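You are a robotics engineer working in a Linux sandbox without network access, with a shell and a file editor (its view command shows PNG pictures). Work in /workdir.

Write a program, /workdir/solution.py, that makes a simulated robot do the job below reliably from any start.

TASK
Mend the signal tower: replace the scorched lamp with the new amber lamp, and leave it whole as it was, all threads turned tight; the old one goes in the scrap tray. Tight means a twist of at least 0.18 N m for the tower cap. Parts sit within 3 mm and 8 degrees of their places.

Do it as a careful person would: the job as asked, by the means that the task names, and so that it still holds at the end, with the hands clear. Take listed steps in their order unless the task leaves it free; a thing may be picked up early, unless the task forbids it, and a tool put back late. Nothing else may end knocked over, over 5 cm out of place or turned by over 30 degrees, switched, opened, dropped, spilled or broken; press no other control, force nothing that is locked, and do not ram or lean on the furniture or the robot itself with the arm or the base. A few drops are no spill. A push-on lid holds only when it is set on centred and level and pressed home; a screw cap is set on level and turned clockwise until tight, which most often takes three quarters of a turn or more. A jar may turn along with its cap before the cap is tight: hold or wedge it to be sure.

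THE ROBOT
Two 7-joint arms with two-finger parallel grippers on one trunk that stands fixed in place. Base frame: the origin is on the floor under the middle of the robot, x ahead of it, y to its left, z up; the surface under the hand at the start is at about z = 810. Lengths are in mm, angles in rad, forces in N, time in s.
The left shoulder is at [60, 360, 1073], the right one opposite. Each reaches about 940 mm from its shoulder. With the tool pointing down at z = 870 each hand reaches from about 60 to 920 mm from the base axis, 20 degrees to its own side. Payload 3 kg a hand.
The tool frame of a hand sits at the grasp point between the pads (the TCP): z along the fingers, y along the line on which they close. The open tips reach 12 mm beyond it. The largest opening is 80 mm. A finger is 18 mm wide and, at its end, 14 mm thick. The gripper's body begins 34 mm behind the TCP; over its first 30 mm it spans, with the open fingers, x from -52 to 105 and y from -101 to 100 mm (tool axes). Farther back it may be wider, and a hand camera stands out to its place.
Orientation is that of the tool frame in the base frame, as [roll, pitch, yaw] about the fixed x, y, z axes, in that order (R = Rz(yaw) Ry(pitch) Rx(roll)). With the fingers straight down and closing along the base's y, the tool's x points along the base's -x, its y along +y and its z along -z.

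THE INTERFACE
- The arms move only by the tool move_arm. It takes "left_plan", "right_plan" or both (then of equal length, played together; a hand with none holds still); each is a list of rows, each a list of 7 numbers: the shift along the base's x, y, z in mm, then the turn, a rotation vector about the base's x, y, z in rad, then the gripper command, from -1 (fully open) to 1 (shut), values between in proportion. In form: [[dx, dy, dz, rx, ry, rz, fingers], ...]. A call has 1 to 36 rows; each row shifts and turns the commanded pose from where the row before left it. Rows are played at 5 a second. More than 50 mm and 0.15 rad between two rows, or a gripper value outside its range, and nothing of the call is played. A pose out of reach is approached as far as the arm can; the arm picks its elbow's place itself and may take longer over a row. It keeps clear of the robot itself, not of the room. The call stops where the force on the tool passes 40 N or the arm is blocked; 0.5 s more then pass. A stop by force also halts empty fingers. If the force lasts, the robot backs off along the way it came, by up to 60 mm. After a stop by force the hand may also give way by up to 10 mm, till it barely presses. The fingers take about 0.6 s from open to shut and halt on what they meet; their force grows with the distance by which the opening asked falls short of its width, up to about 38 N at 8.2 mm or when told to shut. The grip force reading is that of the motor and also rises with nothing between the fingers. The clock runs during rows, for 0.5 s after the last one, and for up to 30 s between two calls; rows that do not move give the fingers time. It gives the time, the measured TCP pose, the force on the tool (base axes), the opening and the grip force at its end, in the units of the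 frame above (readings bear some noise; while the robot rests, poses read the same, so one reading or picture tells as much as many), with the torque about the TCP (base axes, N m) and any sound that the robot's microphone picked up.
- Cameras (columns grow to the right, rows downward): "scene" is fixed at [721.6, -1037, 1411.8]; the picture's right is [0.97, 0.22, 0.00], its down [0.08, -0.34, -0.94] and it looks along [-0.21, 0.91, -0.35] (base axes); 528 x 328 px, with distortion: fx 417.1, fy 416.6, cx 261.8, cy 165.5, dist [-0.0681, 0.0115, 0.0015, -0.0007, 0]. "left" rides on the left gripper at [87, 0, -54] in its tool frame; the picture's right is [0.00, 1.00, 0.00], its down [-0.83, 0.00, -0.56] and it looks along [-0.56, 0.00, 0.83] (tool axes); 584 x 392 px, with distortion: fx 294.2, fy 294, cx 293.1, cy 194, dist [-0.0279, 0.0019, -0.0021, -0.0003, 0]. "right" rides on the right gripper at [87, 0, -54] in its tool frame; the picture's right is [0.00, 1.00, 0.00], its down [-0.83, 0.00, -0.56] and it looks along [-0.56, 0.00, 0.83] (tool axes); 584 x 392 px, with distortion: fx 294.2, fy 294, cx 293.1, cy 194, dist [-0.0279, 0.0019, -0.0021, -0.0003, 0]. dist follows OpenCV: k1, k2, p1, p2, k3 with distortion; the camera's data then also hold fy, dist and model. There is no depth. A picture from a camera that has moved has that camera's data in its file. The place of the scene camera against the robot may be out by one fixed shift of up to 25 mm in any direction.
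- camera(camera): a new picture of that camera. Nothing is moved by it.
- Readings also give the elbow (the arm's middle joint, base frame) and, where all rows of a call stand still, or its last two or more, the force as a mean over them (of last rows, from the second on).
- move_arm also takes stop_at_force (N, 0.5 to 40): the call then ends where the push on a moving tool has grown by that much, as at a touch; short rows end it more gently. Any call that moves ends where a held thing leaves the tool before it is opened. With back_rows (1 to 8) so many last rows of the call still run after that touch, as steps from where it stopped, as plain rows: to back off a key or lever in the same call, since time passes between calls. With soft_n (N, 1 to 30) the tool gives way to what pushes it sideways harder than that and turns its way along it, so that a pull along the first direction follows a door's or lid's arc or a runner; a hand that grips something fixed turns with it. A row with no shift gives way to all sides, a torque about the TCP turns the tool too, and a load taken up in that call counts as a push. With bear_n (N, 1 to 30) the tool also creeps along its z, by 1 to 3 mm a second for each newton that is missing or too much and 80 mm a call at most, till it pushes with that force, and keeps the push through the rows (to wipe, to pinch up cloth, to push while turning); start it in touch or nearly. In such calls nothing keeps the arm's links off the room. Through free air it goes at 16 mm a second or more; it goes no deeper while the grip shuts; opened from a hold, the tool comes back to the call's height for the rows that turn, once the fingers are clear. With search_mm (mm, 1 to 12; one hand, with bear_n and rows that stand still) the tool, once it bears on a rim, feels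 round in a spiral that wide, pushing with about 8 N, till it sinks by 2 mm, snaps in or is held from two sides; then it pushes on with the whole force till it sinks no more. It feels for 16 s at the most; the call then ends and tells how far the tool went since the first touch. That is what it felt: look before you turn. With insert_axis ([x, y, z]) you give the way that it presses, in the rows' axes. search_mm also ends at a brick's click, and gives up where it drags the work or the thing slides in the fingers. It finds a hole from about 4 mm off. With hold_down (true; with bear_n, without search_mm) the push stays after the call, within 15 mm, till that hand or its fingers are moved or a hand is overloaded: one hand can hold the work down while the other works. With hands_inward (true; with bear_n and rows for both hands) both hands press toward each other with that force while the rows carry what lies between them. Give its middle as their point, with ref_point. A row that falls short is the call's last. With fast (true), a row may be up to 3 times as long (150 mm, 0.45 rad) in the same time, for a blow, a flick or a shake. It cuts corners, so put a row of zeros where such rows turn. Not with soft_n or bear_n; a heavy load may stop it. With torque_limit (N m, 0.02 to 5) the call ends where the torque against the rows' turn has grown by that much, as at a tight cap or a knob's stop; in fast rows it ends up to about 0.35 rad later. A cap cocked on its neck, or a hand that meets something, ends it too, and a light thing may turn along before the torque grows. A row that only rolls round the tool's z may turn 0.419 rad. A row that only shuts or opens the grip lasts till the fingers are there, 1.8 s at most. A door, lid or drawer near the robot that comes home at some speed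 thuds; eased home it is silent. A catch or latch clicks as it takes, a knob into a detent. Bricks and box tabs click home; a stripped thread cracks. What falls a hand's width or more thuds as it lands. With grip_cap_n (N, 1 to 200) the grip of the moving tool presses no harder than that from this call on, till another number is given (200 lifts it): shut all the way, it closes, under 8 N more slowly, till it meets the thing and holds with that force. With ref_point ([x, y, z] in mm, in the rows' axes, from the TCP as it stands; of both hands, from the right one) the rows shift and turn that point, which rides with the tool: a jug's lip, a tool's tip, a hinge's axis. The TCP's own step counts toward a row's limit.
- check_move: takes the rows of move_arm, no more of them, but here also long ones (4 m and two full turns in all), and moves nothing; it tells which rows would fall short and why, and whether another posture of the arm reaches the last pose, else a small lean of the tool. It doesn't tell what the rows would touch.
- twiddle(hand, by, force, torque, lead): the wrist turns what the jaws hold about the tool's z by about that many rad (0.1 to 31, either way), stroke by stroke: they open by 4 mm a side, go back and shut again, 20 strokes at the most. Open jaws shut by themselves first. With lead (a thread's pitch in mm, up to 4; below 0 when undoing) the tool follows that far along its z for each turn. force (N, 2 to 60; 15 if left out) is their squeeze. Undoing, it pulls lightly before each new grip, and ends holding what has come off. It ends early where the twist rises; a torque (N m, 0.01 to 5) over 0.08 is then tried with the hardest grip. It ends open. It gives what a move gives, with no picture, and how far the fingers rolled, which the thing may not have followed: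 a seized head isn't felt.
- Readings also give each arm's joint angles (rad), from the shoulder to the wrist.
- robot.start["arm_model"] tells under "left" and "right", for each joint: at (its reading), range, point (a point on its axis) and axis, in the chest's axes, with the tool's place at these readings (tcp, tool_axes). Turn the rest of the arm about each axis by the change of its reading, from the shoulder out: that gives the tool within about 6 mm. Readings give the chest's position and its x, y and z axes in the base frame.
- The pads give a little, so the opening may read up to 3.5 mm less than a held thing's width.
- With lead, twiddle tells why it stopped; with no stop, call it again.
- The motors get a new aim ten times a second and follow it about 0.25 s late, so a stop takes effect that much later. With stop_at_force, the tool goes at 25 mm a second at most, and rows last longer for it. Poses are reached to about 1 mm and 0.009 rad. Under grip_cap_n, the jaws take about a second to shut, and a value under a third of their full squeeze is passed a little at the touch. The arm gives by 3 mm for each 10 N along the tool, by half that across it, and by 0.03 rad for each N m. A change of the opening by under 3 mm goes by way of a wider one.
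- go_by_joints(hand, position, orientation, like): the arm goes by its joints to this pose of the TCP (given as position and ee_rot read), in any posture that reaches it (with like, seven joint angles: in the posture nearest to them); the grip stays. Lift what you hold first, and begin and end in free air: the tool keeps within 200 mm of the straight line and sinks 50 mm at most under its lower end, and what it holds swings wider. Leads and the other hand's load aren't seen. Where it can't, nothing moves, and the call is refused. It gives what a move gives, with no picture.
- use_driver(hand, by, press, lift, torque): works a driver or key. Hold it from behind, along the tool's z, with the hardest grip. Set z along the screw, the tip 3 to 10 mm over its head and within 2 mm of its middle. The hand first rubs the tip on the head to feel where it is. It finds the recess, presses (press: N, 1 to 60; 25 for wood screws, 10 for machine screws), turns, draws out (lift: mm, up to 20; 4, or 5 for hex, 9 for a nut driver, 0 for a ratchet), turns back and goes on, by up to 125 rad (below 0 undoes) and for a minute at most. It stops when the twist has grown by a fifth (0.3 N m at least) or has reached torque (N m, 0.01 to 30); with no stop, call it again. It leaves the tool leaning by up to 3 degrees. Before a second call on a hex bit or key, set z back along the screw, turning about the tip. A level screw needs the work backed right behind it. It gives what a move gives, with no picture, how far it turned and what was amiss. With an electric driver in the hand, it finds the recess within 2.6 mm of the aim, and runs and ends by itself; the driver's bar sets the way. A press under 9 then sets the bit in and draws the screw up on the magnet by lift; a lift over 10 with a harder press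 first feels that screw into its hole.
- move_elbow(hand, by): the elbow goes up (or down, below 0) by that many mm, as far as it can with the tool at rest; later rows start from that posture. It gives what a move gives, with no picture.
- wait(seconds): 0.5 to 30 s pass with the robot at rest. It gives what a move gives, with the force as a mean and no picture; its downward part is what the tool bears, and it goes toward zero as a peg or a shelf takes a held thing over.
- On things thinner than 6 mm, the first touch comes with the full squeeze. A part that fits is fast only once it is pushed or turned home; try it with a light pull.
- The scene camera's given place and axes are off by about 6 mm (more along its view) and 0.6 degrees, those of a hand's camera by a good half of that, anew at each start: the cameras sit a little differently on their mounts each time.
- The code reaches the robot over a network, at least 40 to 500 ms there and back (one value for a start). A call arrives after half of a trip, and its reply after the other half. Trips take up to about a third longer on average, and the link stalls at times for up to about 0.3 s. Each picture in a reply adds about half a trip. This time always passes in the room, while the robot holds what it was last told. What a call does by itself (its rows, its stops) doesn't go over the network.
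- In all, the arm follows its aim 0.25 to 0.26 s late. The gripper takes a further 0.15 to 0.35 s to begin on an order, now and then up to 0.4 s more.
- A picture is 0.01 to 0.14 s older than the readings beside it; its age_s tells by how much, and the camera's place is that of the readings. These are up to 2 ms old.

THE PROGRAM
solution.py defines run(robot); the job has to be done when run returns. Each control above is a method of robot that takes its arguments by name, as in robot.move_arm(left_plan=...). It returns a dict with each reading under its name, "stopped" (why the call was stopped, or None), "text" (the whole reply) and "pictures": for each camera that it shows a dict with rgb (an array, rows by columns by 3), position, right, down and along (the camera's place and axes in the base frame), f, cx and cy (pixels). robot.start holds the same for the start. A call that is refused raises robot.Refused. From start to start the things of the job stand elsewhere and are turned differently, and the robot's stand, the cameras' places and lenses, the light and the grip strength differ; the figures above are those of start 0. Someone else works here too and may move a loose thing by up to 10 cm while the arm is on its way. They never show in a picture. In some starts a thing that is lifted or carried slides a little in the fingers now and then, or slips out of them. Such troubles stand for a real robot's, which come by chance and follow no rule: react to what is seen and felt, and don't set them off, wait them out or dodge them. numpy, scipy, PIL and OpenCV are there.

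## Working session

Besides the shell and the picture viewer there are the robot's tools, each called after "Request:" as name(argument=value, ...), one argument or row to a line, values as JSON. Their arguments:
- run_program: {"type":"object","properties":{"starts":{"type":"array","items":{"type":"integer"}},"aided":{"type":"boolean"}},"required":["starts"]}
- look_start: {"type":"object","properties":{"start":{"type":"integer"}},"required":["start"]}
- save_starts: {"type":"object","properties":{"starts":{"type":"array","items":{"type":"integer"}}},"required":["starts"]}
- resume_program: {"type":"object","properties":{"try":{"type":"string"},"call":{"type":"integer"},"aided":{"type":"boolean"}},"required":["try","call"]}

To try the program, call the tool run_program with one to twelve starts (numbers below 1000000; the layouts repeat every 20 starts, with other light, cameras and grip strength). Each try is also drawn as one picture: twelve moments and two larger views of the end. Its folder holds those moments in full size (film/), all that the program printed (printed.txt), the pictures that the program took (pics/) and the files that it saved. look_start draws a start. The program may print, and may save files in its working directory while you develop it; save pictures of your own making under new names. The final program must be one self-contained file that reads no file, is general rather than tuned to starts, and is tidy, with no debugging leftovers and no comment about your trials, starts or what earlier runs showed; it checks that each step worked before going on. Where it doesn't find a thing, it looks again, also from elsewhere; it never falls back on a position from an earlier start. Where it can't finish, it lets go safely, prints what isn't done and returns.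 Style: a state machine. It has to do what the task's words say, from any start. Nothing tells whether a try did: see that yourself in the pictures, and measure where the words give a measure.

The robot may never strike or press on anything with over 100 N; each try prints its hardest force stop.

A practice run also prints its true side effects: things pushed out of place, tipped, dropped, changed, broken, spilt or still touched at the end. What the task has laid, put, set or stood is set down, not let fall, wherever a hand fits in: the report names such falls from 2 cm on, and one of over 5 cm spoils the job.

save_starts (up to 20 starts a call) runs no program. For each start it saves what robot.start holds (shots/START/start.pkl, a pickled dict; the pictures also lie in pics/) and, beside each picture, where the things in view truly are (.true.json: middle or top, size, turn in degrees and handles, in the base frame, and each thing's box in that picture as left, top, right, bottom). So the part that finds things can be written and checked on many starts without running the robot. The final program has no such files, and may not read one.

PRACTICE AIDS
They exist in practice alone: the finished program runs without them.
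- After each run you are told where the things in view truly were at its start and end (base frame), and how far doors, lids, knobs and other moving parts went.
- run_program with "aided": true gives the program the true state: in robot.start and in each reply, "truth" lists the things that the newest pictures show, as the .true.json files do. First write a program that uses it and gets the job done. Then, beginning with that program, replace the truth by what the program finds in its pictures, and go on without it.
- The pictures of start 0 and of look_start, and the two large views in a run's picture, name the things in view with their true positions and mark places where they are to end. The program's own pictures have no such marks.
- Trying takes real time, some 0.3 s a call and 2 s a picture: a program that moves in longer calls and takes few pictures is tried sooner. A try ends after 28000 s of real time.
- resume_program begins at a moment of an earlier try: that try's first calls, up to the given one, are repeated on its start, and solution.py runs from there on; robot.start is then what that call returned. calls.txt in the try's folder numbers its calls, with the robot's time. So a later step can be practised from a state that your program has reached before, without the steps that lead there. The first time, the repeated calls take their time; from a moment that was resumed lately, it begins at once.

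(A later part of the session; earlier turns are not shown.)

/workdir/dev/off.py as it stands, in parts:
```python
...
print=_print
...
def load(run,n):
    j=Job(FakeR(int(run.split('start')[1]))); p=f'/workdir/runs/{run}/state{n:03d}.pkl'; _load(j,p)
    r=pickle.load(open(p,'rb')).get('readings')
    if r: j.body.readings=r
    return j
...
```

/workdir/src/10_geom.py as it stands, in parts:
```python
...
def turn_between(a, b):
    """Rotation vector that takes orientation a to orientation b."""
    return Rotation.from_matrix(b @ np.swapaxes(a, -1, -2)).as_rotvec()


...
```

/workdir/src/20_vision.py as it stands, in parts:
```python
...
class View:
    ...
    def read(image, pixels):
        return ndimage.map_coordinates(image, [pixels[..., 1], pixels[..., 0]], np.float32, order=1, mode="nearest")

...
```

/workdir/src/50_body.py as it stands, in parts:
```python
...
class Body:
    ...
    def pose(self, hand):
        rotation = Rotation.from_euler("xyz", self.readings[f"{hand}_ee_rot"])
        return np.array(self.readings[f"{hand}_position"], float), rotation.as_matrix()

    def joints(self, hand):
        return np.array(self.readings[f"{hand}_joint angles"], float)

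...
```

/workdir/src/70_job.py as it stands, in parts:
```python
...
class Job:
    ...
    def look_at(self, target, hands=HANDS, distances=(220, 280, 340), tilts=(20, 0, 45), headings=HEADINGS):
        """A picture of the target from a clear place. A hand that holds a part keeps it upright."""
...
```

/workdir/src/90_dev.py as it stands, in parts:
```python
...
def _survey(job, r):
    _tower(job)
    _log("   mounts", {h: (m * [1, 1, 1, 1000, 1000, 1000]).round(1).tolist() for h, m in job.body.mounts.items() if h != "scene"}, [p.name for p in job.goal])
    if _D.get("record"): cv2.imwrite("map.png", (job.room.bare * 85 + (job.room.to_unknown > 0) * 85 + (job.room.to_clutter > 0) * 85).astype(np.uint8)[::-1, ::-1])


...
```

```bash
cd /workdir; cat src/20_vision.py; ls runs/022_start31/pics runs/022_start35/pics; grep -n "parts:" runs/022_start35/log.txt | head -14 | cut -c1-200
```

```text
# ---------------------------------------------------------------- pictures

HUES = {"red": (0, 14), "amber": (33, 17), "green": (135, 35), "blue": (222, 22)}


class View:
    """A picture and its camera; `mount` corrects the given place (3 shifts, 3 turns, in camera axes)."""

    def __init__(self, picture, mount):
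        self.rgb = np.asarray(picture["rgb"], np.uint8)
        self.given = np.array(picture["position"], float)
        axes = np.column_stack([picture["right"], picture["down"], picture["along"]])
        self.given_axes = Rotation.from_matrix(axes).as_matrix()
        self.focal = np.array([picture["f"], picture.get("fy", picture["f"])])
        self.centre = np.array([picture["cx"], picture["cy"]])
        self.dist = np.array(picture.get("dist", np.zeros(5)), float)
        self.mount = mount
        soft = cv2.GaussianBlur(self.rgb.astype(np.float32), (0, 0), 0.7)
        self.grey = soft.mean(2)
        self.vivid = 2 * soft.max(2) - soft.min(2)
        self.hsv = cv2.cvtColor(soft, cv2.COLOR_RGB2HSV)
        tint = cv2.GaussianBlur((soft[..., 2] - soft[..., 0]) / (self.grey + 10), (0, 0), 1.0)
        self.bluish = np.clip(60 + 600 * (tint - np.median(tint)), 0, 160)      # the same in light and in shade
        self.nearness = np.zeros(self.grey.shape, np.float32)                   # 1 / distance of what blocks the view

    @property
    def eye(self):
        return self.given + self.given_axes @ self.mount[:3]

    @property
    def axes(self):
        return self.given_axes @ turn(self.mount[3:])

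    def project(self, points):
        """Pixels of points; those far outside the field of view land far outside the picture."""
        local = (points - self.eye) @ self.axes
        depth = np.maximum(local[..., 2], 1e-3)
        x, y = np.clip(local[..., 0] / depth, -1.8, 1.8), np.clip(local[..., 1] / depth, -1.3, 1.3)
        k1, k2, p1, p2, k3 = self.dist
        r = x * x + y * y
        gain = 1 + r * (k1 + r * (k2 + r * k3))
        bent = np.stack([x * gain + 2 * p1 * x * y + p2 * (r + 2 * x * x),
                         y * gain + 2 * p2 * x * y + p1 * (r + 2 * y * y)], -1)
        return bent * self.focal + self.centre

    @staticmethod
    def read(image, pixels):
        return ndimage.map_coordinates(image, [pixels[..., 1], pixels[..., 0]], np.float32, order=1, mode="nearest")

    def see(self, points):
        """Pixels of points, and which of them show: inside the picture, with nothing before them."""
        pixels, (rows, columns) = self.project(points), self.grey.shape
        inside = (pixels > 2).all(-1) & (pixels[..., 0] < columns - 3) & (pixels[..., 1] < rows - 3)
        return pixels, inside & (self.read(self.nearness, pixels) * np.linalg.norm(points - self.eye, axis=-1) < 1)

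    def shows_whole(self, shape, foot, axis):
        """Whether a thing in this pose would be near, and nearly all in sight."""
        points, _, _, facing = shape.edges(foot[None], axis[None], self.eye)
        return np.linalg.norm(foot - self.eye) < 520 and self.see(points[facing])[1].mean() > 0.8

    def behind(self, balls):
        """The same view, with what the balls cover left out."""
        nearness, view = np.zeros_like(self.nearness), copy.copy(self)
        for *centre, radius in sorted(balls, key=lambda ball: ball[3] - np.linalg.norm(ball[:3] - self.eye)):
            sight = centre - self.eye
            reach = np.linalg.norm(sight)
            if reach > 1.3 * radius and sight @ self.axes[:, 2] > 0.35 * reach:
                rim = centre + circles(sight / reach, 1.06 * radius / np.sqrt(1 - (radius / reach) ** 2), 12)
                cv2.fillConvexPoly(nearness, np.round(self.project(rim)).astype(np.int32), 1 / (reach - radius))
        view.nearness = np.maximum(self.nearness, nearness)
        return view

    def coloured(self, colour=None):
        """Mask of the pixels with a lamp's colour (any strong colour if none is named)."""
        hue, saturation, value = np.moveaxis(self.hsv, 2, 0)
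        mask = (saturation > 0.42) & (saturation * value > 28)
        if colour:
            middle, spread = HUES[colour]
            mask &= np.abs((hue - middle + 180) % 360 - 180) < spread
        return mask.astype(np.uint8)


# A ring edge: radius, height, the end that it belongs to (1: top, -1: bottom), the part of it that shows, and where
# its brighter side lies (outward, upward). "wall" shows where the wall faces the camera, and "crest" too while that
# end is turned away. While the end is in sight "face" shows all round, "near" where the wall does, "far" elsewhere.
LAMP_WALL = [(RADIUS, 5.2, -1, "wall", (0, 1))]
LAMP_JOINT = [(RADIUS, LAMP_BODY - 0.4, 1, "wall", (0, -1))]
LAMP_TOP = [(RADIUS, LAMP_BODY, 1, "far", (-1, 0)),
            (RADIUS, LAMP_BODY, 1, "crest", (0, -1)),
            (SPIGOT_RADIUS, LAMP_BODY, 1, "near", (1, 0)),
            (SPIGOT_RADIUS, LAMP_BODY + SPIGOT_HEIGHT, 1, "far", (1, 0)),
            (11.1, LAMP_BODY + SPIGOT_HEIGHT, 1, "face", (-1, 0)),
            (7.9, LAMP_BODY + SPIGOT_HEIGHT, 1, "face", (1, 0))]
SOCKET = [(SOCKET_RADIUS, 0.0, -1, "near", (-1, 0)), (SOCKET_RADIUS, SPIGOT_HEIGHT, -1, "far", (-1, 0))]
CAP_TOP = [(RADIUS, CAP_RIM, 1, "face", (-1, 0)), (RADIUS, CAP_RIM, 1, "crest", (0, -1))]
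CAP_FOOT = [(RADIUS, 0.0, -1, "face", (-1, 0)), (RADIUS, 0.0, -1, "crest", (0, 1))]


class Round:
    """The edges of a round thing: its rings, and the outline of its walls between pairs of heights.

    They are sought in the named image of a view. A grey thing may be the lighter or the darker side of any edge.
    """

    def __init__(self, rings, walls, image="vivid", grey=False):
        self.rings, self.walls, self.image, self.grey = rings, walls, image, grey

    def edges(self, foot, axis, eye):
        """Points, tangents, directions to the brighter side and visibility, for a batch of poses."""
        sight = eye - foot
        height = (sight * axis).sum(-1, keepdims=True)
        across = sight - height * axis
        reach = np.linalg.norm(across, axis=-1, keepdims=True)
        toward, axis, foot = unit(across)[:, None], axis[:, None], foot[:, None]
        side = np.cross(axis, toward)
        found = []
        for radius, z, end, part, (outward, upward) in self.rings:
            angle = np.linspace(0, 2 * np.pi, 40 if radius > SPIGOT_RADIUS else 20, endpoint=False)[:, None]
            radial = np.cos(angle) * toward + np.sin(angle) * side
            facing = reach * np.cos(angle.T) > radius
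            beyond = end * (height - z) > 0.3 * reach * (radius < RADIUS)
            shown = {"wall": facing, "crest": facing & ~beyond, "face": beyond & (facing | True),
                     "near": beyond & facing, "far": beyond & ~facing}[part]
            found.append((foot + z * axis + radius * radial, np.cross(axis, radial),
                          outward * radial + upward * axis, shown))
        cos = np.minimum(RADIUS / np.maximum(reach, 1e-6), 1)[:, None]
        for low, high in self.walls:
            z = np.arange(low, high, 4.0)[:, None]
            for sign in (-1, 1):
                radial = cos * toward + sign * np.sqrt(1 - cos * cos) * side
                points = foot + z * axis + RADIUS * radial
                found.append((points, axis + 0 * points, -radial + 0 * points, (reach > 1.6 * RADIUS) & (z.T > 0)))
        return [np.concatenate(column, 1) for column in zip(*found)]


def stack_shape(lamps, capped, with_top=True):
    """The edges of a stack of lamps, with heights counted from the lowest lamp's foot."""
    def raised(rings, level):
        return [(radius, z + level * LAMP_BODY, *rest) for radius, z, *rest in rings]

    rings = [ring for level in range(lamps) for ring in raised(LAMP_WALL, level)]
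    rings += [ring for level in range(lamps - (not capped)) for ring in raised(LAMP_JOINT, level)]
    if with_top:
        rings += raised(CAP_TOP, lamps) if capped else raised(LAMP_TOP, lamps - 1)
    return Round(rings, [(level * LAMP_BODY + 8, (level + 1) * LAMP_BODY - 2) for level in range(lamps)])


LAMP = Round(LAMP_WALL + LAMP_TOP + SOCKET, [(8, LAMP_BODY - 2)])
CAP = Round(CAP_FOOT + CAP_TOP, [(2, CAP_RIM)], grey=True)
CAP_OUTLINE = Round([(*ring, part.replace("face", "far"), side) for *ring, part, side in CAP.rings], CAP.walls, "bluish")


class Tray:
    """The outline of the tray; its axis is the direction of the long sides."""

    image, grey = "vivid", False

    @staticmethod
    def edges(foot, axis, eye):
        across = np.cross(UP, axis)[:, None]
        foot, axis, found = foot[:, None], axis[:, None], []
        for out, along, (depth, length) in ((axis, across, TRAY_HALF), (across, axis, TRAY_HALF[::-1])):
            for outward in (-out, out):
                facing = ((eye - foot) * outward).sum(-1, keepdims=True) > depth
                points = foot + depth * outward + np.linspace(10 - length, length - 10, 20)[:, None] * along
                found.append((points + ~facing * TRAY_HEIGHT * UP, along + 0 * points, 0 * points - outward,
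                              np.ones(points.shape[:2], bool)))
        return [np.concatenate(column, 1) for column in zip(*found)]


def edge_pixels(view, shape, foot, axis):
    """Pixels of a shape's edges, their normals toward the brighter side, and which of them show."""
    points, along, bright, shown = shape.edges(np.atleast_2d(foot), np.atleast_2d(axis), view.eye)
    pixels, in_sight = view.see(points)
    normal = unit(view.project(points + 0.2 * along) - pixels)[..., ::-1] * [1, -1]
    normal *= np.sign(((view.project(points + 0.2 * bright) - pixels) * normal).sum(-1, keepdims=True))
    return pixels, normal, shown & in_sight


def edge_support(view, shape, foot, axis, step=2.0):
    """For a batch of poses: the share of the edges that the picture bears out, and how many show."""
    pixels, normal, shown = edge_pixels(view, shape, foot, axis)
    dark, bright = (view.read(getattr(view, shape.image), pixels + side * step * normal) for side in (-1, 1))
    contrast = (bright - dark) / (bright + dark + 30)
    contrast = np.clip(np.abs(contrast) / 0.06 if shape.grey else contrast / 0.15, -0.5, 1)
    return (contrast * shown).sum(1) / np.maximum(shown.sum(1), 12), shown.sum(1)


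def trace_edges(view, shape, foot, axis, reach):
    """Seek each edge along its normal: pixels found, normals, which were found, and how many were sought."""
    pixels, normal, shown = (a[0] for a in edge_pixels(view, shape, foot, axis))
    offsets = np.arange(-reach - 1, reach + 1.01, 0.5)
    profile = view.read(getattr(view, shape.image), pixels[:, None] + offsets[:, None] * normal[:, None])
    rise = profile[:, 2:] - profile[:, :-2]
    rise = np.abs(rise) if shape.grey else rise
    offsets = offsets[1:-1]
    peak = (rise[:, 1:-1] >= rise[:, :-2]) & (rise[:, 1:-1] > rise[:, 2:])
    worth = np.where(peak, rise[:, 1:-1], 0) * np.exp(-0.5 * (offsets[1:-1] / (0.8 * reach)) ** 2)
    best, rows = worth.argmax(1) + 1, np.arange(len(pixels))
    before, top, after = rise[rows, best - 1], rise[rows, best], rise[rows, best + 1]
    shift = offsets[best] + 0.25 * (before - after) / np.minimum(before - 2 * top + after, -1e-6)
    found = shown & (worth.max(1) > 0) & (top > 2.5 + 0.02 * profile.mean(1))
    return pixels + shift[:, None] * normal, normal, found, shown.sum()


def fit_edges(view, shape, place, spread, reaches=(6, 4, 2.5, 2)):
    """Fit the numbers that `place` turns into (foot, axis); `spread` is how far each may stray from zero.

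    Returns them with the share of the visible edges that are then found where they should be.
    """
    def misses(scaled):
        foot, axis = place(scaled * spread)
        points = shape.edges(foot[None], axis[None], view.eye)[0][0]
        return ((view.project(points) - pixels) * normal).sum(1)[found]

    scaled = np.zeros(len(spread))
    for reach in reaches:
        pixels, normal, found, sought = trace_edges(view, shape, *place(scaled * spread), reach)
        scaled = least_squares(lambda v: np.concatenate([misses(v), 0.3 * v]), scaled,
                               loss="cauchy", f_scale=0.25 * reach, max_nfev=15).x
    return scaled * spread, (np.abs(misses(scaled)) < 1.3).sum() / max(sought, 36)
runs/022_start31/pics:
000_left.json
000_left.png
000_right.json
000_right.png
000_scene.json
000_scene.png
002_scene.json
002_scene.png
007_right.json
007_right.png
013_right.json
013_right.png
019_right.json
019_right.png
027_left.json
027_left.png
033_left.json
033_left.png
039_left.json
039_left.png
049_right.json
049_right.png
053_right.json
053_right.png
057_right.json
057_right.png
060_right.json
060_right.png
064_right.json
064_right.png
068_right.json
068_right.png
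072_right.json
072_right.png
077_right.json
077_right.png
082_left.json
082_left.png
086_left.json
086_left.png
089_left.json
089_left.png
093_left.json
093_left.png
097_left.json
097_left.png
100_left.json
100_left.png
105_right.json
105_right.png

runs/022_start35/pics:
000_left.json
000_left.png
000_right.json
000_right.png
000_scene.json
000_scene.png
002_scene.json
002_scene.png
007_right.json
007_right.png
012_right.json
012_right.png
018_right.json
018_right.png
025_left.json
025_left.png
029_left.json
029_left.png
034_left.json
034_left.png
042_left.json
042_left.png
047_left.json
047_left.png
051_left.json
051_left.png
055_left.json
055_left.png
059_left.json
059_left.png
063_left.json
063_left.png
068_right.json
068_right.png
075_left.json
075_left.png
079_left.json
079_left.png
083_left.json
083_left.png
088_right.json
088_right.png
091_right.json
091_right.png
094_right.json
094_right.png
096_right.json
096_right.png
4:[  2   31s]    parts: new lamp ? tray None part:0.86 part:0.78 part:0.57 part:0.39 part:0.24 part:0.31 part:0.34 part:0.45 part:0.57
5:[  2   63s]    parts: new lamp ? tray [ 548.5 -205.3  810. ] part:0.50 part:0.79 part:0.00 part:0.50 part:0.81 part:0.51
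31:[ 27  235s]    parts: new lamp ? tray [ 550.4 -204.1  810. ] part:1.00 part:0.66 part:0.40 part:1.00 part:0.71 part:0.47 part:1.00 part:0.68 part:0.50
32:[ 27  278s]    parts: new lamp ? tray [ 550.4 -204.1  810. ] part:0.88 part:0.49 part:0.58 part:0.88 part:0.61 part:0.57 part:0.11 part:0.87 part:0.58
33:[ 27  294s]    parts: new lamp ? tray [ 550.7 -200.7  810. ] part:0.04 part:0.00 part:0.26
34:[ 27  296s]    parts: new lamp [478.3 111.2 810.4] err [-0.7  0.2  0.9] tilt 0.0/0 tray [ 550.7 -200.7  810. ] part:0.95
35:[ 27  297s]    parts: new lamp [478.3 111.6 810.4] err [-0.7  0.6  0.9] tilt 0.0/0 tray [ 550.7 -200.7  810. ] part:1.00
36:[ 27  313s]    parts: new lamp ? tray [ 550.  -202.1  810. ] part:0.34 part:0.34 part:0.00 part:0.23
46:[ 33  356s]    parts: new lamp [478.3 111.1 810.4] err [-0.7  0.1  0.9] tilt 0.0/0 tray [ 550.  -202.1  810. ] part:0.91
55:[ 37  374s]    parts: new lamp [478.3 111.5 810.4] err [-0.7  0.5  0.9] tilt 0.0/0 tray [ 550.  -202.1  810. ] part:0.92
63:[ 40  390s]    parts: new lamp [478.3 111.5 810.4] err [-0.7  0.5  0.9] tilt 0.0/0 tray [ 550.  -202.1  810. ] part:0.91
71:[ 43  406s]    parts: new lamp [478.1 111.4 810.4] err [-0.9  0.4  0.9] tilt 0.0/0 tray [ 549.9 -200.5  810. ] part:0.92
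79:[ 46  420s]    parts: new lamp [478.1 111.5 810.4] err [-0.9  0.5  0.9] tilt 0.0/0 tray [ 549.9 -200.4  810. ] part:0.92
87:[ 49  437s]    parts: new lamp [478.1 111.4 810.4] err [-0.9  0.4  0.9] tilt 0.0/0 tray [ 549.9 -200.5  810. ] part:0.92
```

```bash
cd /workdir; cat dev/base.py; python3 - <<'E'
from PIL import Image
import glob
for run in ('022_start31','022_start35'):
    fs=sorted(f for f in glob.glob(f'runs/{run}/pics/*.png') if 'scene' not in f and '000_' not in f)[:6]
    W=Image.new('RGB',(584*3,392*2))
    for i,f in enumerate(fs): W.paste(Image.open(f),(584*(i%3),392*(i//3)))
    W.save(f'pics/{run}_survey.png')
E
```

```text
import sys,json,pickle,glob,time,re; sys.path.insert(0,'/workdir/dev')
from PIL import Image
import camlib
for f in sorted(glob.glob('/workdir/src/[0-8]*.py')): exec(compile(open(f).read(),f,'exec'))
def draw(view,shape,foot,axis,sc=2,im=None):
    if im is None: im=cv2.resize(view.rgb,None,fx=sc,fy=sc,interpolation=cv2.INTER_CUBIC)
    px,n,sh=edge_pixels(view,shape,np.array(foot,float),np.array(axis,float))
    for p in px[0][sh[0]]: cv2.circle(im,tuple(np.round((p+.5)*sc-.5).astype(int)),1,(0,255,255),-1)
    return im
```

View /workdir/pics/022_start31_survey.png

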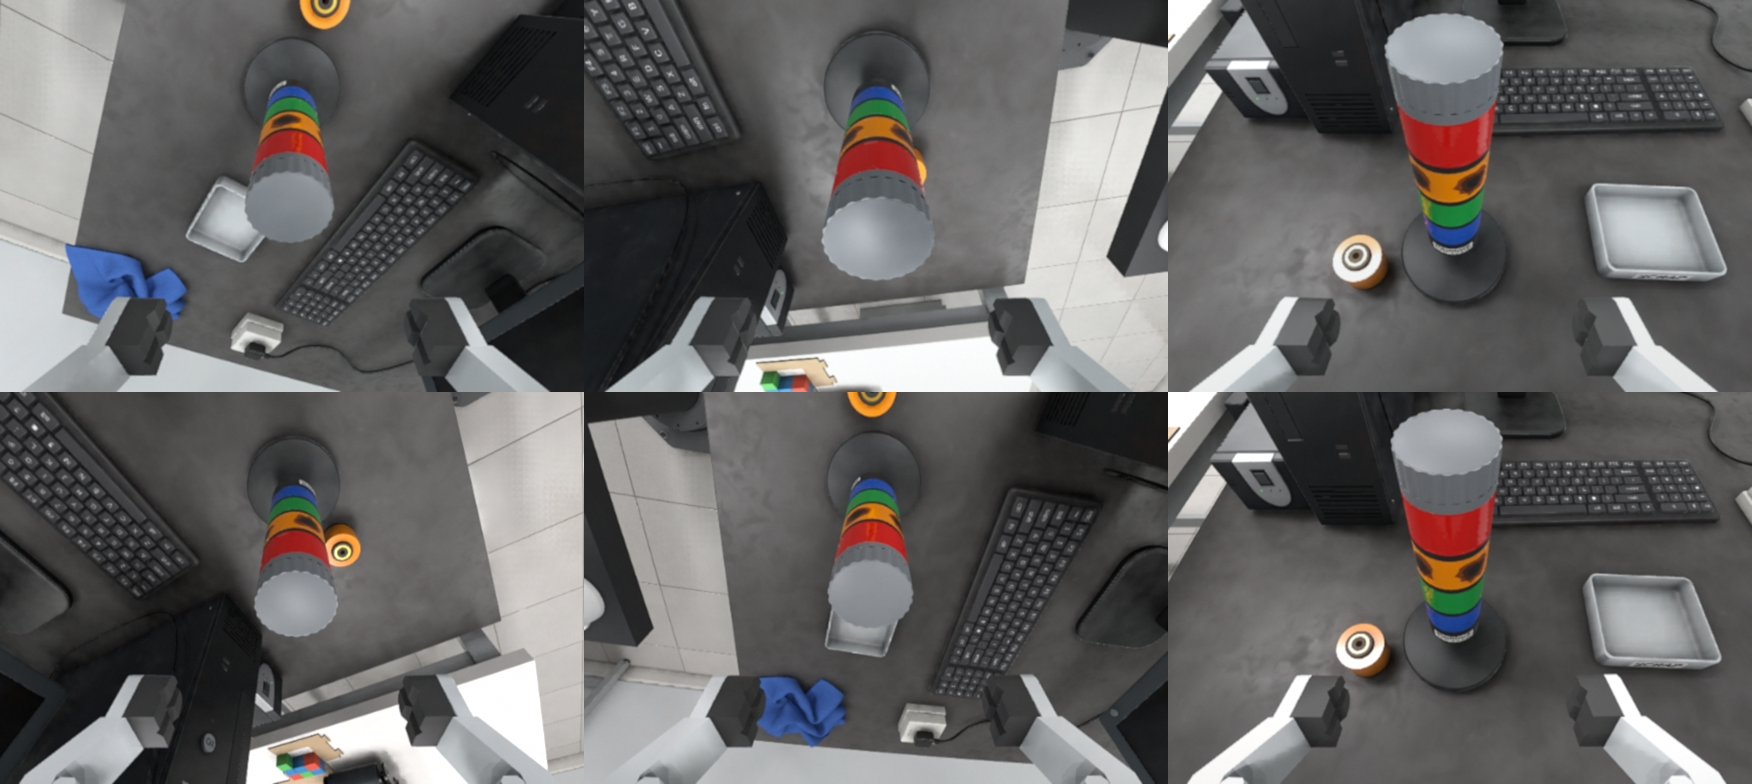

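View /workdir/pics/022_start35_survey.png

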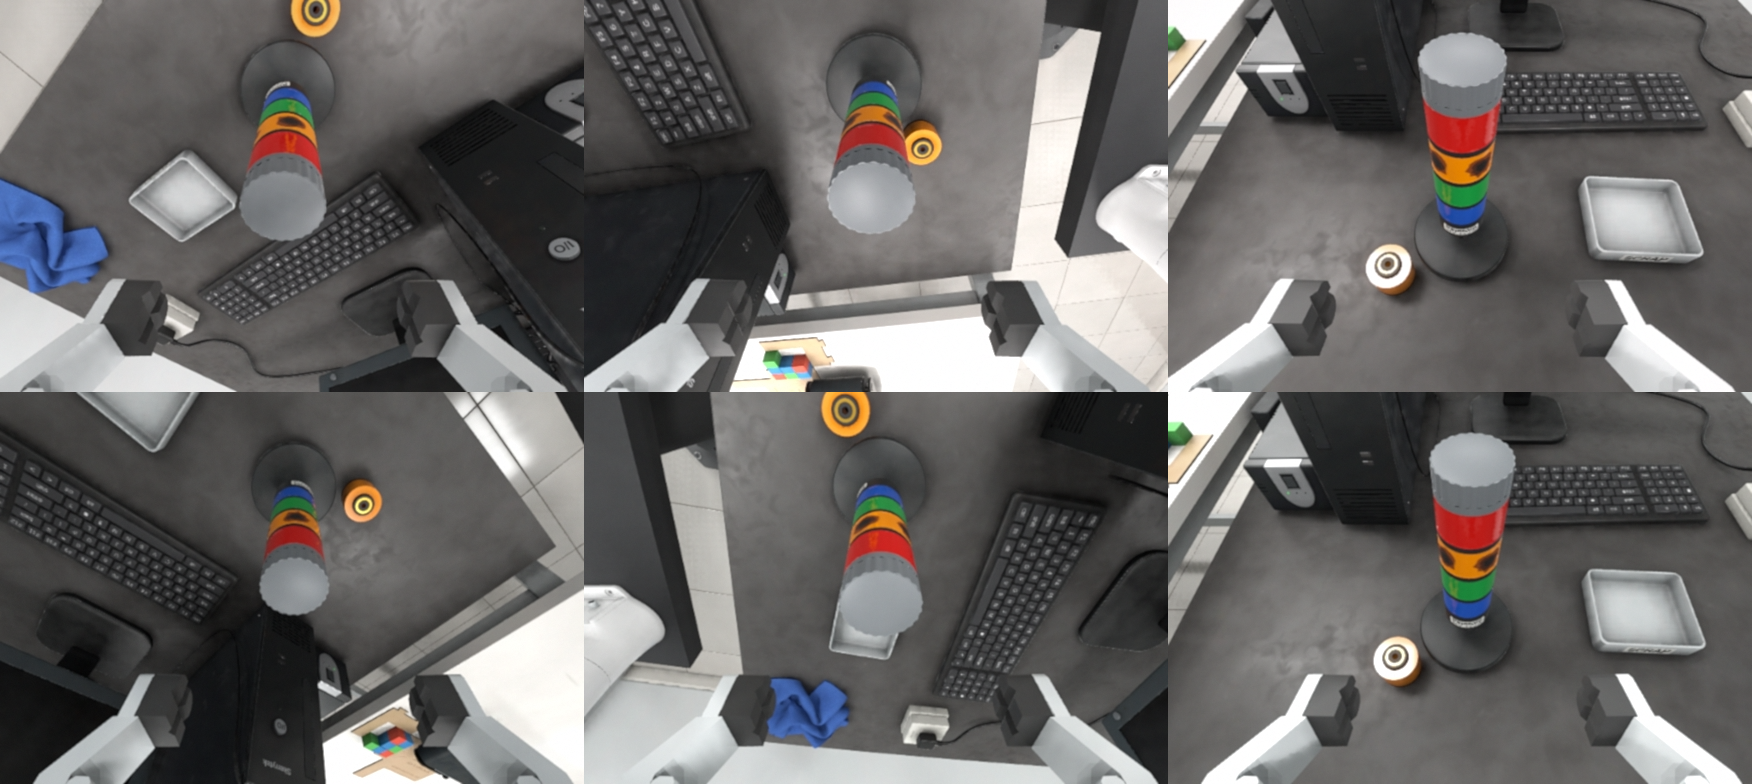

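```bash
cd /workdir; cat dev/moved.py; for r in runs/02[02]_*; do echo "== $r"; timeout 100 python3 dev/moved.py $(basename $r) 2>&1 | cut -c1-160 | head -6; done
```

```text
exec(open('/workdir/dev/off.py').read())
for run in sys.argv[1:]:
    q=replies(run); last=None; out=[]
    states={int(m.group(1)):m.group(2) for m in re.finditer(r'^\[ *(\d+) +\d+s\] ([A-Z]+)',open(f'/workdir/runs/{run}/log.txt').read(),re.M)}
    st=''
    for i in range(1,len(q)):
        st=states.get(i-1,st)
        t=tru(q[i][2],'signal tower base') or tru(q[i][2],'blue lamp')
        if not t: continue
        v=np.array([*t['centre'][:2],t['yaw']])
        if last is None: last=v
        if np.abs(v-last).max()>1.1:
            out.append(f"{i}{st[:3]}{(v-last).astype(int).tolist()}"); last=v
    print(run,' '.join(out))
== runs/020_start20
020_start20 
== runs/020_start22
020_start22 226TIG[-1, 1, -2]
== runs/020_start24
020_start24 43UNS[0, 0, -2] 57UNS[-1, 0, -2] 203THR[-1, 2, 0] 205THR[1, -2, 0]
== runs/020_start27
020_start27 
== runs/020_start28
020_start28 221TIG[-1, 0, -2]
== runs/020_start29
020_start29 332THR[-2, -1, 0]
== runs/022_start30
022_start30 39UNS[0, -1, 2]
== runs/022_start31
022_start31 
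== runs/022_start32
022_start32 62UNS[0, 0, 2] 125TAK[-1, 0, 3] 126REC[-1, 0, -6] 163TAK[0, 0, 4] 164TAK[0, 0, -4] 207TAK[0, 0, 4] 209TAK[0, 0, -4] 231TIG[1, 0, 4] 234TIG[-1, 0, -4
== runs/022_start33
022_start33 
== runs/022_start34
022_start34 46UNS[0, 1, -2] 59UNS[-2, 1, -1]
== runs/022_start35
022_start35 
== runs/022_start36
022_start36 45UNS[-1, 1, -2] 242TIG[-2, 1, -1]
== runs/022_start37
022_start37 72UNS[0, -1, -2] 242TIG[-2, 0, 1] 253TIG[0, -1, 2]
== runs/022_start38
022_start38 64UNS[0, 0, -2] 247TIG[0, -1, -2]
== runs/022_start39
022_start39 51UNS[0, -1, 2]
== runs/022_start40
022_start40 283LEA[0, 0, 2]
== runs/022_start49
022_start49 67UNS[-1, -1, -2] 251TIG[-1, 0, -2]
```

```bash
cd /workdir; awk '{n=substr($0,2,3)+0; if (n>=183 && n<=200) print}' runs/022_start36/log.txt | sed 's/ \+/ /g' | cut -c1-260; echo; awk '{n=substr($0,2,3)+0; if (n>=187 && n<=204) print}' runs/022_start40/log.txt | sed 's/ \+/ /g' | cut -c1-260
```

```text
[183 888s] M l 4 [ 0. 0. 76.5] r0.00 -> [677.5, 81.4, 1112.4] F [-0.9, -0.2, 0.5] Mz -0.02 w 80.0 stop_a=6.0 
[185 890s] C left
[185 892s] tower [678.3 82. 895. ] [ 0.3 -0. -0.5] standing:0.86 standing:0.56
[185 892s] TAKE cap
[185 904s] go take the cap left h-170 t0 cost 0.61
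[186 907s] J left [ 560.1 -11.7 1006. ] dq 0.01 [0.63, 0.28, 0.01, 1.86, -0.01, 0.99, 0.82] 
[187 908s] J left [560.1 -11.8 886. ] dq 0.02 [0.62, 0.46, 0.02, 1.94, -0.02, 0.74, 0.82] 
[189 910s] C left
[189 933s] parts: scorched lamp ?; cap [560. -11.7 810. ] err [1. 0.3 0. ] tilt 0.0/0 tray [ 700.5 -150. 810. ] part:0.52 part:0.52 part:0.58 part:0.30 part:0.52 part:0.63 part:0.40 part:0.64 part:0.65 part:0.42 part:0.99
[190 939s] M l 1 [-0.4 -0.2 0. ] r0.00 -> [560.4, -11.5, 886.2] F [0.4, -0.2, 0.3] Mz 0.02 w 80.0 stop_a=6.0 
[191 940s] M l 3 [ -0.4 -0.2 -60.2] r0.01 -> [560.3, -12.6, 826.7] F [-0.3, 0.2, 0.4] Mz -0.06 w 80.0 stop_a=6.0 
[192 941s] M l 1 [-0.3 0.9 -0.7] r0.00 -> [559.7, -11.9, 825.7] F [-0.7, -0.1, 0.0] Mz 0.01 w 80.0 
[193 942s] M l 1 [0. 0. 0.] r0.00 -> [559.7, -11.9, 825.8] F [0.0, 0.3, 0.2] Mz 0.01 w 0.1 
[193 942s] !! TAKE: the fingers didn't close on the cap
[193 942s] RECOVER 
[194 943s] M l 1 [0. 0. 0.] r0.00 -> [559.7, -11.9, 825.8] F [-0.1, 0.1, 0.3] Mz 0.02 w 62.0 
[195 945s] M l 11 [ 0. 0. 82.2] r0.00 -> [559.6, -11.7, 908.4] F [0.4, -0.9, 0.1] Mz -0.02 w 62.0 soft_n=2 
[196 945s] M l 1 [0. 0. 0.] r0.00 -> [559.6, -11.7, 908.5] F [0.5, -0.4, 0.1] Mz 0.01 w 79.7 
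[196 946s] go look from left h-80 t50 cost 0.99
[197 947s] J left [ 560.5 -11.2 1099.2] dq 0.01 [0.61, 0.22, 0.03, 1.71, -0.01, 1.22, 0.82] 
[198 948s] J left [ 657.3 201.8 1146. ] dq 0.03 [-0.09, 0.08, 0.15, 1.94, 0.96, 1.12, 1.36] 
[200 950s] C left
[200 963s] tower [678.4 81.9 895. ] [ 0.4 -0.1 -0.5] standing:0.89 standing:0.59 standing:0.55
[200 975s] parts: scorched lamp ?; cap [580.8 64.7 810. ] err [ 0.8 -0.3 0. ] tilt 0.0/0 tray [ 700.5 -150. 810. ] part:0.71 part:0.65 part:0.71 part:0.21 part:0.40 part:0.07 part:0.37 part:0.43 part:0.71 part:0.01 part:0.98
[200 975s] SEARCH 
[200 977s] go look from left h60 t20 cost 1.25

[188 887s] C right
[188 889s] tower [580.6 81.2 895.6] [0.6 1.2 0.1] standing:0.86 standing:0.57
[188 889s] TAKE cap
[188 901s] go take the cap right h-90 t0 cost 0.62
[189 904s] J right [ 472.1 205. 1006.6] dq 0.03 [0.92, 0.52, 0.03, 1.5, -0.02, 1.12, -0.62] 
[190 905s] J right [472.1 205. 886.6] dq 0.04 [0.91, 0.67, 0.04, 1.58, -0.03, 0.89, -0.61] 
[192 907s] C right
[192 908s] parts: scorched lamp [ 602.4 -153.2 814. ] err [ 0.4 -0.2 0.5] tilt 0.0/0; cap [472.7 205.6 810.6] err [-0.3 1.6 0.6] tilt 0.0/0 tray [ 601. -153.5 810. ] part:0.94
[193 908s] M r 1 [0.6 0.7 0. ] r0.00 -> [472.7, 205.7, 887.0] F [0.0, -0.4, -0.8] Mz 0.01 w 79.9 stop_a=6.0 
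[194 910s] M r 3 [ 0. -0.1 -60.4] r0.00 -> [471.4, 205.8, 826.3] F [-0.4, 0.2, 0.4] Mz -0.01 w 79.9 stop_a=6.0 
[195 910s] M r 1 [ 1.3 -0.2 0.3] r0.00 -> [473.8, 205.3, 826.3] F [0.3, -0.1, 0.2] Mz 0.01 w 79.9 
[196 911s] M r 1 [-1.1 0.3 0.3] r0.00 -> [472.9, 206.1, 826.5] F [0.6, 0.7, -0.4] Mz -0.01 w 79.9 
[197 911s] M r 1 [0. 0. 0.] r0.00 -> [472.8, 206.0, 826.7] F [0.0, -0.8, -0.5] Mz -0.02 w 0.0 
[197 911s] !! TAKE: the fingers didn't close on the cap
[197 911s] RECOVER 
[198 912s] M r 1 [0. 0. 0.] r0.00 -> [472.9, 206.0, 826.7] F [-0.2, -0.1, -0.8] Mz -0.01 w 61.7 
[199 914s] M r 11 [ 0. 0. 81.9] r0.00 -> [472.4, 205.7, 908.6] F [-0.4, 0.0, -0.3] Mz 0.04 w 61.7 soft_n=2 
[200 915s] M r 1 [0. 0. 0.] r0.00 -> [472.4, 205.7, 908.5] F [-0.3, -0.4, 0.3] Mz -0.02 w 79.9 
[200 916s] go look from right h-20 t50 cost 0.98
[201 917s] J right [ 466.2 122.7 1146.3] dq 0.03 [1.23, 0.14, -0.16, 1.84, -0.93, 1.19, -1.34] 
[203 919s] C right
[203 932s] tower [580.6 80.7 895.6] [0.6 0.7 0.1] standing:0.89 standing:0.61
[203 933s] parts: scorched lamp [ 602.4 -153.2 814. ] err [ 0.4 -0.2 0.5] tilt 0.0/0; cap [458.7 130.5 810.6] err [-0.3 -0.5 0.6] tilt 0.0/0 tray [ 600.5 -152.2 810. ] part:-0.02 part:0.90
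[203 933s] TAKE cap
[203 940s] go take the cap right h-170 t0 cost 0.69
[204 946s] J right [458.7 130.5 886.6] dq 0.01 [0.88, 0.48, 0.01, 1.9, -0.0, 0.77, 0.72] 
```

```bash
cd /workdir; f(){ awk -v a=$2 -v b=$3 '{n=substr($0,2,3)+0; if (n>=a && n<=b) print}' runs/$1/log.txt | sed 's/ \+/ /g' | cut -c1-230; echo; }; f 022_start32 136 150; f 022_start36 115 128; grep -n -i "refus" runs/022_start32/calls.txt runs/022_start36/calls.txt | cut -c1-400; cat runs/022_start32/printed.txt | cut -c1-400
```

```text
[136 681s] M l 5 [ -0.8 -0.7 -114.5] r0.00 -> [675.9, 30.6, 995.8] F [-0.6, 0.4, 0.2] Mz 0.02 w 79.9 stop_a=6.0 
[137 682s] M l 1 [ 2.8 -0.2 2.1] r0.00 -> [678.7, 29.5, 998.0] F [0.7, 0.0, 0.8] Mz 0.01 w 79.9 
[138 682s] M l 1 [-0. 0.9 -0.1] r0.00 -> [680.0, 30.6, 999.0] F [0.2, 0.3, -0.5] Mz 0.0 w 79.9 
[139 683s] M l 1 [-1.3 -0.2 -1.1] r0.01 -> [678.2, 30.8, 997.8] F [0.4, 0.2, -0.2] Mz -0.03 w 79.9 
[140 685s] M l 1 [0. 0. 0.] r0.00 -> [678.3, 30.9, 997.8] F [-0.2, 0.2, -0.2] Mz -0.01 w 48.6 
[141 688s] M l 15 [ 0. 0. 114.5] r0.00 -> [677.8, 30.7, 1111.8] F [-0.4, 0.8, -0.9] Mz 0.04 w 48.6 soft_n=2 
[141 688s] SCRAP 
[141 689s] go look from left h0 t46 cost 0.95
[142 697s] J left [ 653.6 -64.5 1129.2] dq 0.05 [0.44, 0.49, 0.24, 1.29, -0.06, 1.22, -0.3] 
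[142 697s] !! SCRAP: go_by_joints was refused: it found no way there; nothing moved
[142 697s] RECOVER 
[142 698s] go look from left h40 t46 cost 0.97
[143 702s] J left [ 591.5 -41.9 1081.2] dq 0.03 [0.98, 0.35, -0.17, 1.69, -0.81, 1.2, -1.28] 
[145 704s] C left
[145 709s] tower [678.8 29.9 894.9] [ 0.8 -0.1 -0.6] standing:0.89 standing:0.33
[145 711s] parts: scorched lamp ?; red lamp [558.8 -72.7 809.9] err [-0.2 0.3 0.4] tilt 0.0/0; cap [671.5 195.7 809.9] err [-0.5 0.7 -0.1] tilt 0.0/0; new lamp [746.9 -40.7 809.9] err [0.9 0.3 0.4] tilt 0.0/0 tray [ 686.2 -199.7 8
[145 711s] SCRAP 
[145 711s] go look from left h0 t46 cost 0.85
[146 717s] J left [ 586.9 -199. 920.7] dq 0.01 [0.88, 0.7, 0.0, 1.57, -1.17, 0.65, -1.36] 
[148 720s] C left
[148 721s] parts: scorched lamp ?; red lamp [558.1 -72.6 809.9] err [-0.9 0.4 0.4] tilt 0.0/0; cap [671.5 195.7 809.9] err [-0.5 0.7 -0.1] tilt 0.0/0; new lamp [745.6 -40.5 809.9] err [-0.4 0.5 0.4] tilt 0.0/0 tray [ 699.8 -199.6 
[148 723s] go set a part down left h0 t46 cost 0.82
[149 725s] J left [ 689.5 -199.1 950.8] dq 0.00 [1.04, 0.91, -0.4, 1.26, -0.58, 0.52, -1.83] 
[150 727s] J left [ 689.5 -199.1 900.8] dq 0.01 [1.04, 1.0, -0.41, 1.24, -0.6, 0.48, -1.76] 

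[116 672s] C left
[116 674s] tower [678.7 82.7 895. ] [ 0.7 0.7 -0.5] standing:0.98 standing:0.24
[117 675s] M l 1 [-0.1 0.4 0. ] r0.00 -> [678.7, 82.3, 1112.5] F [0.0, 0.4, -0.5] Mz 0.04 w 80.0 stop_a=6.0 
[118 678s] M l 5 [ 0. 0.4 -114.5] r0.00 -> [678.3, 82.9, 997.0] F [1.0, -0.5, -1.2] Mz -0.02 w 80.0 stop_a=6.0 
[119 680s] M l 1 [0. 0. 0.] r0.00 -> [678.3, 83.0, 997.2] F [-0.6, 1.3, -0.2] Mz 0.01 w 48.1 
[120 685s] M l 15 [ 0. 0. 114.5] r0.00 -> [678.1, 83.3, 1111.5] F [0.1, -0.6, -0.5] Mz -0.01 w 48.1 soft_n=2 
[120 685s] SCRAP 
[120 686s] go look from left h0 t46 cost 0.96
[121 691s] J left [ 656.8 -17.1 1160.2] dq 0.05 [0.38, 0.39, 0.21, 1.35, -0.02, 1.26, -0.39] 
[121 691s] !! SCRAP: go_by_joints was refused: it found no way there; nothing moved
[121 691s] RECOVER 
[121 692s] go look from left h60 t46 cost 0.96
[122 694s] J left [ 622.2 -14.9 1077.3] dq 0.01 [0.92, 0.53, -0.16, 1.41, -0.7, 1.48, -1.16] 
[124 696s] C left
[124 707s] tower [678.7 82.2 895. ] [ 0.7 0.2 -0.5] standing:0.86 standing:0.29
[124 708s] parts: scorched lamp ?; red lamp [732.4 336. 810. ] err [ 0.4 -0. 0.5] tilt 0.0/0; cap [560.1 -11.8 810. ] err [1.1 0.2 0. ] tilt 0.0/0; new lamp [633.3 211. 810. ] err [0.3 0. 0.5] tilt 0.0/0 tray [ 700.8 -152.2 810. ]
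[124 708s] SCRAP 
[124 709s] go look from left h0 t46 cost 0.87
[125 714s] J left [ 602.1 -152.1 916.9] dq 0.02 [0.86, 0.64, -0.07, 1.69, -1.23, 0.55, -1.31] 
[127 716s] C left
[127 717s] parts: scorched lamp ?; red lamp [732.4 336. 810. ] err [ 0.4 -0. 0.5] tilt 0.0/0; cap [560.1 -11.8 810. ] err [1.1 0.2 0. ] tilt 0.0/0; new lamp [633.3 211. 810. ] err [0.3 0. 0.5] tilt 0.0/0 tray [ 700.5 -150. 810. ]
[127 719s] go set a part down left h0 t46 cost 0.78
[128 721s] J left [ 690.4 -149.5 900.2] dq 0.02 [0.8, 0.84, -0.12, 1.41, -1.08, 0.49, -1.52] 

[125] TAKE: the scorched lamp didn't come up with the hand
[142] SCRAP: go_by_joints was refused: it found no way there; nothing moved
[297] The tower is mended.
[297] END mended True troubles 2 t real 1246
```

```bash
cd /workdir; f(){ awk -v a=$2 -v b=$3 '{n=substr($0,2,3)+0; if (n>=a && n<=b) print}' runs/$1/log.txt | sed 's/ \+/ /g' | cut -c1-230; echo; }; f 022_start49 190 222; cat dev/tf.py
```

```text
[190 901s] C right
[190 902s] tower [628.7 -20. 895.2] [-0.3 1. -0.3] standing:0.83 standing:0.55
[190 902s] TAKE cap
[190 907s] go take the cap right h-90 t0 cost 0.62
[191 911s] J right [ 521.1 106. 1006.1] dq 0.04 [0.76, 0.38, 0.04, 1.72, -0.02, 1.05, -0.77] 
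[192 912s] J right [521.1 106.1 886.2] dq 0.01 [0.78, 0.55, 0.01, 1.79, -0.01, 0.81, -0.77] 
[194 914s] C right
[194 914s] parts: scorched lamp [ 649.5 -254.3 814. ] err [ 0.5 -1.3 0.5] tilt 0.0/0; cap [520.4 105.2 810.2] err [0.4 1.2 0.2] tilt 0.0/0 tray [ 650.8 -253.1 810. ] part:0.93
[195 915s] M r 1 [-0.6 -0.9 0. ] r0.00 -> [520.5, 105.3, 885.8] F [-0.9, -0.2, -0.4] Mz -0.02 w 79.8 stop_a=6.0 
[196 916s] M r 3 [ -0.1 -0.1 -59.6] r0.01 -> [520.9, 104.8, 826.0] F [0.5, -0.4, 0.0] Mz -0.02 w 79.8 stop_a=6.0 
[197 918s] M r 1 [0. 0. 0.] r0.00 -> [520.9, 104.7, 826.1] F [0.2, -0.2, -0.2] Mz 0.01 w 48.9 
[198 920s] M r 3 [ 0. 0. 60.] r0.00 -> [520.2, 104.8, 886.3] F [-0.1, -0.4, -0.6] Mz 0.0 w 49.8 
[198 920s] THREAD 
[198 922s] go look from right h-100 t0 cost 0.83
[199 924s] J right [520.9 104.5 937.1] dq 0.10 [0.76, 0.54, 0.03, 1.8, -0.02, 0.8, -0.76] stopped (right hand): the held thing left the tool; the commanded pose is now the measured one
[199 924s] !! THREAD: the right arm was stopped on its way: stopped (right hand): the held thing left the tool; the commanded pose is now the measured one
[199 924s] RECOVER 
[200 925s] M r 1 [0. 0. 0.] r0.00 -> [520.2, 105.0, 886.1] F [-0.8, 1.0, 0.4] Mz -0.02 w 61.8 
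[201 926s] M r 3 [ 0. 0. 22.1] r0.00 -> [520.3, 104.8, 908.0] F [-0.6, -0.2, -0.2] Mz -0.02 w 61.8 soft_n=2 
[202 927s] M r 1 [0. 0. 0.] r0.00 -> [520.2, 104.8, 908.1] F [0.4, -0.6, -0.7] Mz 0.04 w 79.4 
[202 929s] go look from right h100 t50 cost 1.01
[203 932s] J right [ 520.2 104.9 1098.7] dq 0.02 [0.74, 0.31, 0.06, 1.58, -0.02, 1.25, -0.76] 
[204 934s] J right [ 650.4 -140.4 1145.5] dq 0.02 [-0.02, 0.22, 0.16, 1.73, 0.87, 1.35, 1.26] 
[206 935s] C right
[206 951s] tower [628.6 -19.9 895.2] [-0.4 1.1 -0.3] standing:0.87 standing:0.59 standing:0.62
[206 951s] parts: scorched lamp [ 649.5 -254.3 814. ] err [ 0.5 -1.3 0.5] tilt 0.0/0; cap [515.9 106.4 810.2] err [-1.1 1.4 0.2] tilt 0.0/0 tray [ 650.8 -253.1 810. ] part:0.97
[206 951s] TAKE cap
[206 964s] go take the cap right h160 t0 cost 0.64
[207 971s] J right [ 515.9 106.4 1076.2] dq 0.02 [0.78, 0.31, 0.02, 1.64, -0.01, 1.19, 1.15] 
[208 972s] J right [515.9 106.4 886.2] dq 0.03 [0.77, 0.53, 0.03, 1.81, -0.02, 0.79, 1.16] 
[210 974s] C right
[210 974s] parts: scorched lamp [ 649.5 -254.3 814. ] err [ 0.5 -1.3 0.5] tilt 0.0/0; cap [517.4 104.3 810.2] err [ 0.4 -0.7 0.2] tilt 0.0/0 tray [ 650.8 -253.1 810. ] part:0.98
[211 975s] M r 1 [ 1.7 -2.3 0. ] r0.00 -> [517.2, 104.1, 885.6] F [0.0, -0.9, -0.7] Mz 0.0 w 79.4 stop_a=6.0 
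[212 976s] M r 3 [ 0.2 0.2 -59.4] r0.01 -> [518.6, 104.2, 826.5] F [-0.3, -0.1, 0.9] Mz 0.02 w 79.4 stop_a=6.0 
[213 977s] M r 1 [-1.2 0.1 -0.3] r0.01 -> [516.8, 105.0, 826.5] F [-0.7, 0.0, -0.1] Mz 0.02 w 79.4 
[214 977s] M r 1 [ 0.6 -0.7 -0.3] r0.00 -> [517.0, 103.6, 825.5] F [-0.4, 0.4, 1.6] Mz 0.0 w 79.4 
[215 978s] M r 1 [0. 0. 0.] r0.00 -> [517.0, 103.6, 825.3] F [-0.4, 0.4, 0.0] Mz 0.01 w 49.3 
[216 979s] M r 3 [ 0. 0. 60.] r0.00 -> [515.8, 103.1, 885.9] F [0.2, 0.0, -0.9] Mz 0.03 w 49.3 
[216 979s] THREAD 
[216 980s] go look from right h160 t0 cost 0.84
[217 984s] J right [ 620.9 -16.6 1192.4] dq 0.02 [0.56, 0.33, -0.02, 1.31, 0.01, 1.5, 0.89] 
[219 986s] C right
[219 988s] tower [629.1 -21.1 895.2] [ 0.1 -0.1 -0.3] standing:0.91 standing:0.63
[219 989s] go set the cap on right h160 t0 cost 0.20
[220 992s] J right [ 629. -21.1 1100.8] dq 0.02 [0.56, 0.34, -0.02, 1.53, 0.01, 1.27, 0.88] 
[222 993s] C right
[222 996s] grip [ 0.4 -0. 14.3] tilt 0.1 err [-0.1 0.2 1.2] tilt 0.1/0 held:0.77

exec(open('/workdir/dev/off.py').read())
def cases(run):
    q=replies(run); files=sorted(f for f in glob.glob(f'/workdir/runs/{run}/pics/*.png') if '/000_' not in f); k=0; T={}; last=None
    for i,r in enumerate(q[1:],1):
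        if r[0]=='camera':
            for t in r[2].get('truth') or []:
                if 'centre' in t: T[t['name']]=t
            yield i,int(files[k].split('/')[-1][:3]),r[1]['camera'],last,dict(T),{t['name'] for t in r[2].get('truth') or []}; k+=1
        else: last=r[2]
if __name__=='__main__':
  for run in sys.argv[1:]:
    j=load(run,int(sorted(glob.glob(f'/workdir/runs/{run}/state*.pkl'))[0][-7:-4])); room=j.room
    P={'amber lamp':j.new,'red lamp':j.goal[3],'tower cap':j.cap,'scorched lamp':j.old}
    for i,n,h,last,T,seen in cases(run):
        j.body.readings=last; j.body.openings
        f=glob.glob(f'/workdir/runs/{run}/pics/{n:03d}_[lr]*.png')[0]
        v0=j.body.view(h,camlib.load(f)); out=[]
        tw=np.array(T['blue lamp']['centre'])-[0,0,21.5]
        for name in ('amber lamp','red lamp','tower cap'):
            part=P[name]; c=np.array(T[name]['centre']); on=c[2]<845
            balls=[bar(tw-60*UP,tw+76*UP,28)]+[np.append(T[o]['centre'],33)[None] for o in P if o!=name or not on]
            v=v0.behind(np.vstack(balls)); t0=time.time()
            r=find_part(v,part,room.floor,room.open_desk); dt=time.time()-t0
            whole=on and v.shows_whole(part.shape(),c-part.height/2*UP,UP)
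            if r is None:
                if whole: out.append(f'{name[:5]} MISSED d{np.linalg.norm(c-v.eye):.0f} s{fit_part(v,part,c-part.height/2*UP,UP)[2]:.2f}')
            else:
                e=r[0]+part.height/2*r[1]-c; s=edge_support(v,part.shape(),*r)[0][0]
                out.append(f'{name[:5]} '+('FALSE ' if np.linalg.norm(e)>6 or r[1][2]<.9 else '')+f'{np.linalg.norm(e):.1f} s{s:.2f} {dt:.1f}s'+('' if r[1][2]>.9 else str(r[1])))
        print(run,n,' | '.join(out))
```

```bash
cd /workdir; sed -n 160,168p runs/022_start32/calls.txt | cut -c1-300; grep -c "refused" runs/0[12]*/log.txt | grep -v ":0"; cat > /tmp/t1.py <<'E'
exec(open('/workdir/dev/off.py').read())
for run,n in (('022_start32',141),('022_start36',120)):
    j=load(run,n); steps=[]
    q0=j.body.joints('left'); arm=j.body.arms['left']
    j.body.swing=lambda h,q: steps.append((h,q))
    j.body.look=lambda h: None
    j.look_at(j.room.tray[0])
    print(q0, arm.pose(q0)[0])
    last=q0
    for h,q in steps:
        P,R=arm.pose(np.linspace(last,q,11))
        print(h,np.round(q,2).tolist(),P[-1],'z',P[:,2].round(0),'turn',np.linalg.norm(turn_between(R[0],R[-1]))); last=q
    print(np.round(arm.low,2).tolist(),np.round(arm.high,2).tolist())
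E
timeout 500 python3 -u /tmp/t1.py
```

```text
160 373.0 s camera
161 378.9 s go_by_joints
162 381.8 s go_by_joints
163 384.0 s go_by_joints
164 386.4 s go_by_joints
165 388.6 s go_by_joints
166 389.9 s wait
167 390.1 s camera
168 391.4 s move_arm
runs/022_start32/log.txt:1
runs/022_start36/log.txt:1
[  0    0s]   go look from left h0 t46 cost 0.95
[0.1 0.5 0.2 1.4 0.7 1.3 1.3] [[ 678.1   30.7 1112.1]]
left [0.47, 0.48, 0.18, 1.3, -0.04, 1.21, -0.31] [ 654.2  -63.8 1127.1] z [1112. 1109. 1106. 1105. 1105. 1105. 1108. 1111. 1115. 1120. 1127.] turn 2.292958599595237
left [0.83, 0.47, 0.13, 1.19, -0.79, 1.07, -1.97] [ 602.7 -202.3 1246.4] z [1127. 1135. 1144. 1153. 1164. 1176. 1189. 1202. 1216. 1231. 1246.] turn 2.306487413352913
left [0.88, 0.74, -0.02, 1.51, -1.14, 0.64, -1.39] [ 602.7 -202.3  916.4] z [1246. 1216. 1184. 1152. 1119. 1086. 1052. 1019.  985.  950.  916.] turn 8.784954923076706e-06
[-2.86, -1.73, -2.86, 0.1, -2.86, -0.58, -3.65] [2.86, 1.73, 2.86, 3.04, 2.86, 3.12, 2.08]
[  0    2s]   go look from left h0 t46 cost 0.96
[0.1 0.4 0.2 1.5 0.7 1.4 1.3] [[ 678.    83.  1111.5]]
left [0.42, 0.39, 0.16, 1.35, 0.0, 1.25, -0.4] [ 656.3  -17.1 1160. ] z [1111. 1111. 1112. 1114. 1117. 1121. 1127. 1133. 1141. 1150. 1160.] turn 2.307948030739186
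left [0.79, 0.34, 0.12, 1.23, -0.73, 1.11, -2.07] [ 601.5 -151.7 1316.3] z [1160. 1171. 1184. 1197. 1212. 1227. 1243. 1261. 1279. 1297. 1316.] turn 2.293288839122643
left [0.85, 0.63, -0.05, 1.69, -1.24, 0.56, -1.31] [ 601.5 -151.7  916.3] z [1316. 1280. 1243. 1205. 1165. 1125. 1084. 1042. 1000.  958.  916.] turn 1.422609693613589e-16
[-2.86, -1.73, -2.86, 0.1, -2.86, -0.58, -3.65] [2.86, 1.73, 2.86, 3.04, 2.86, 3.12, 2.08]
```

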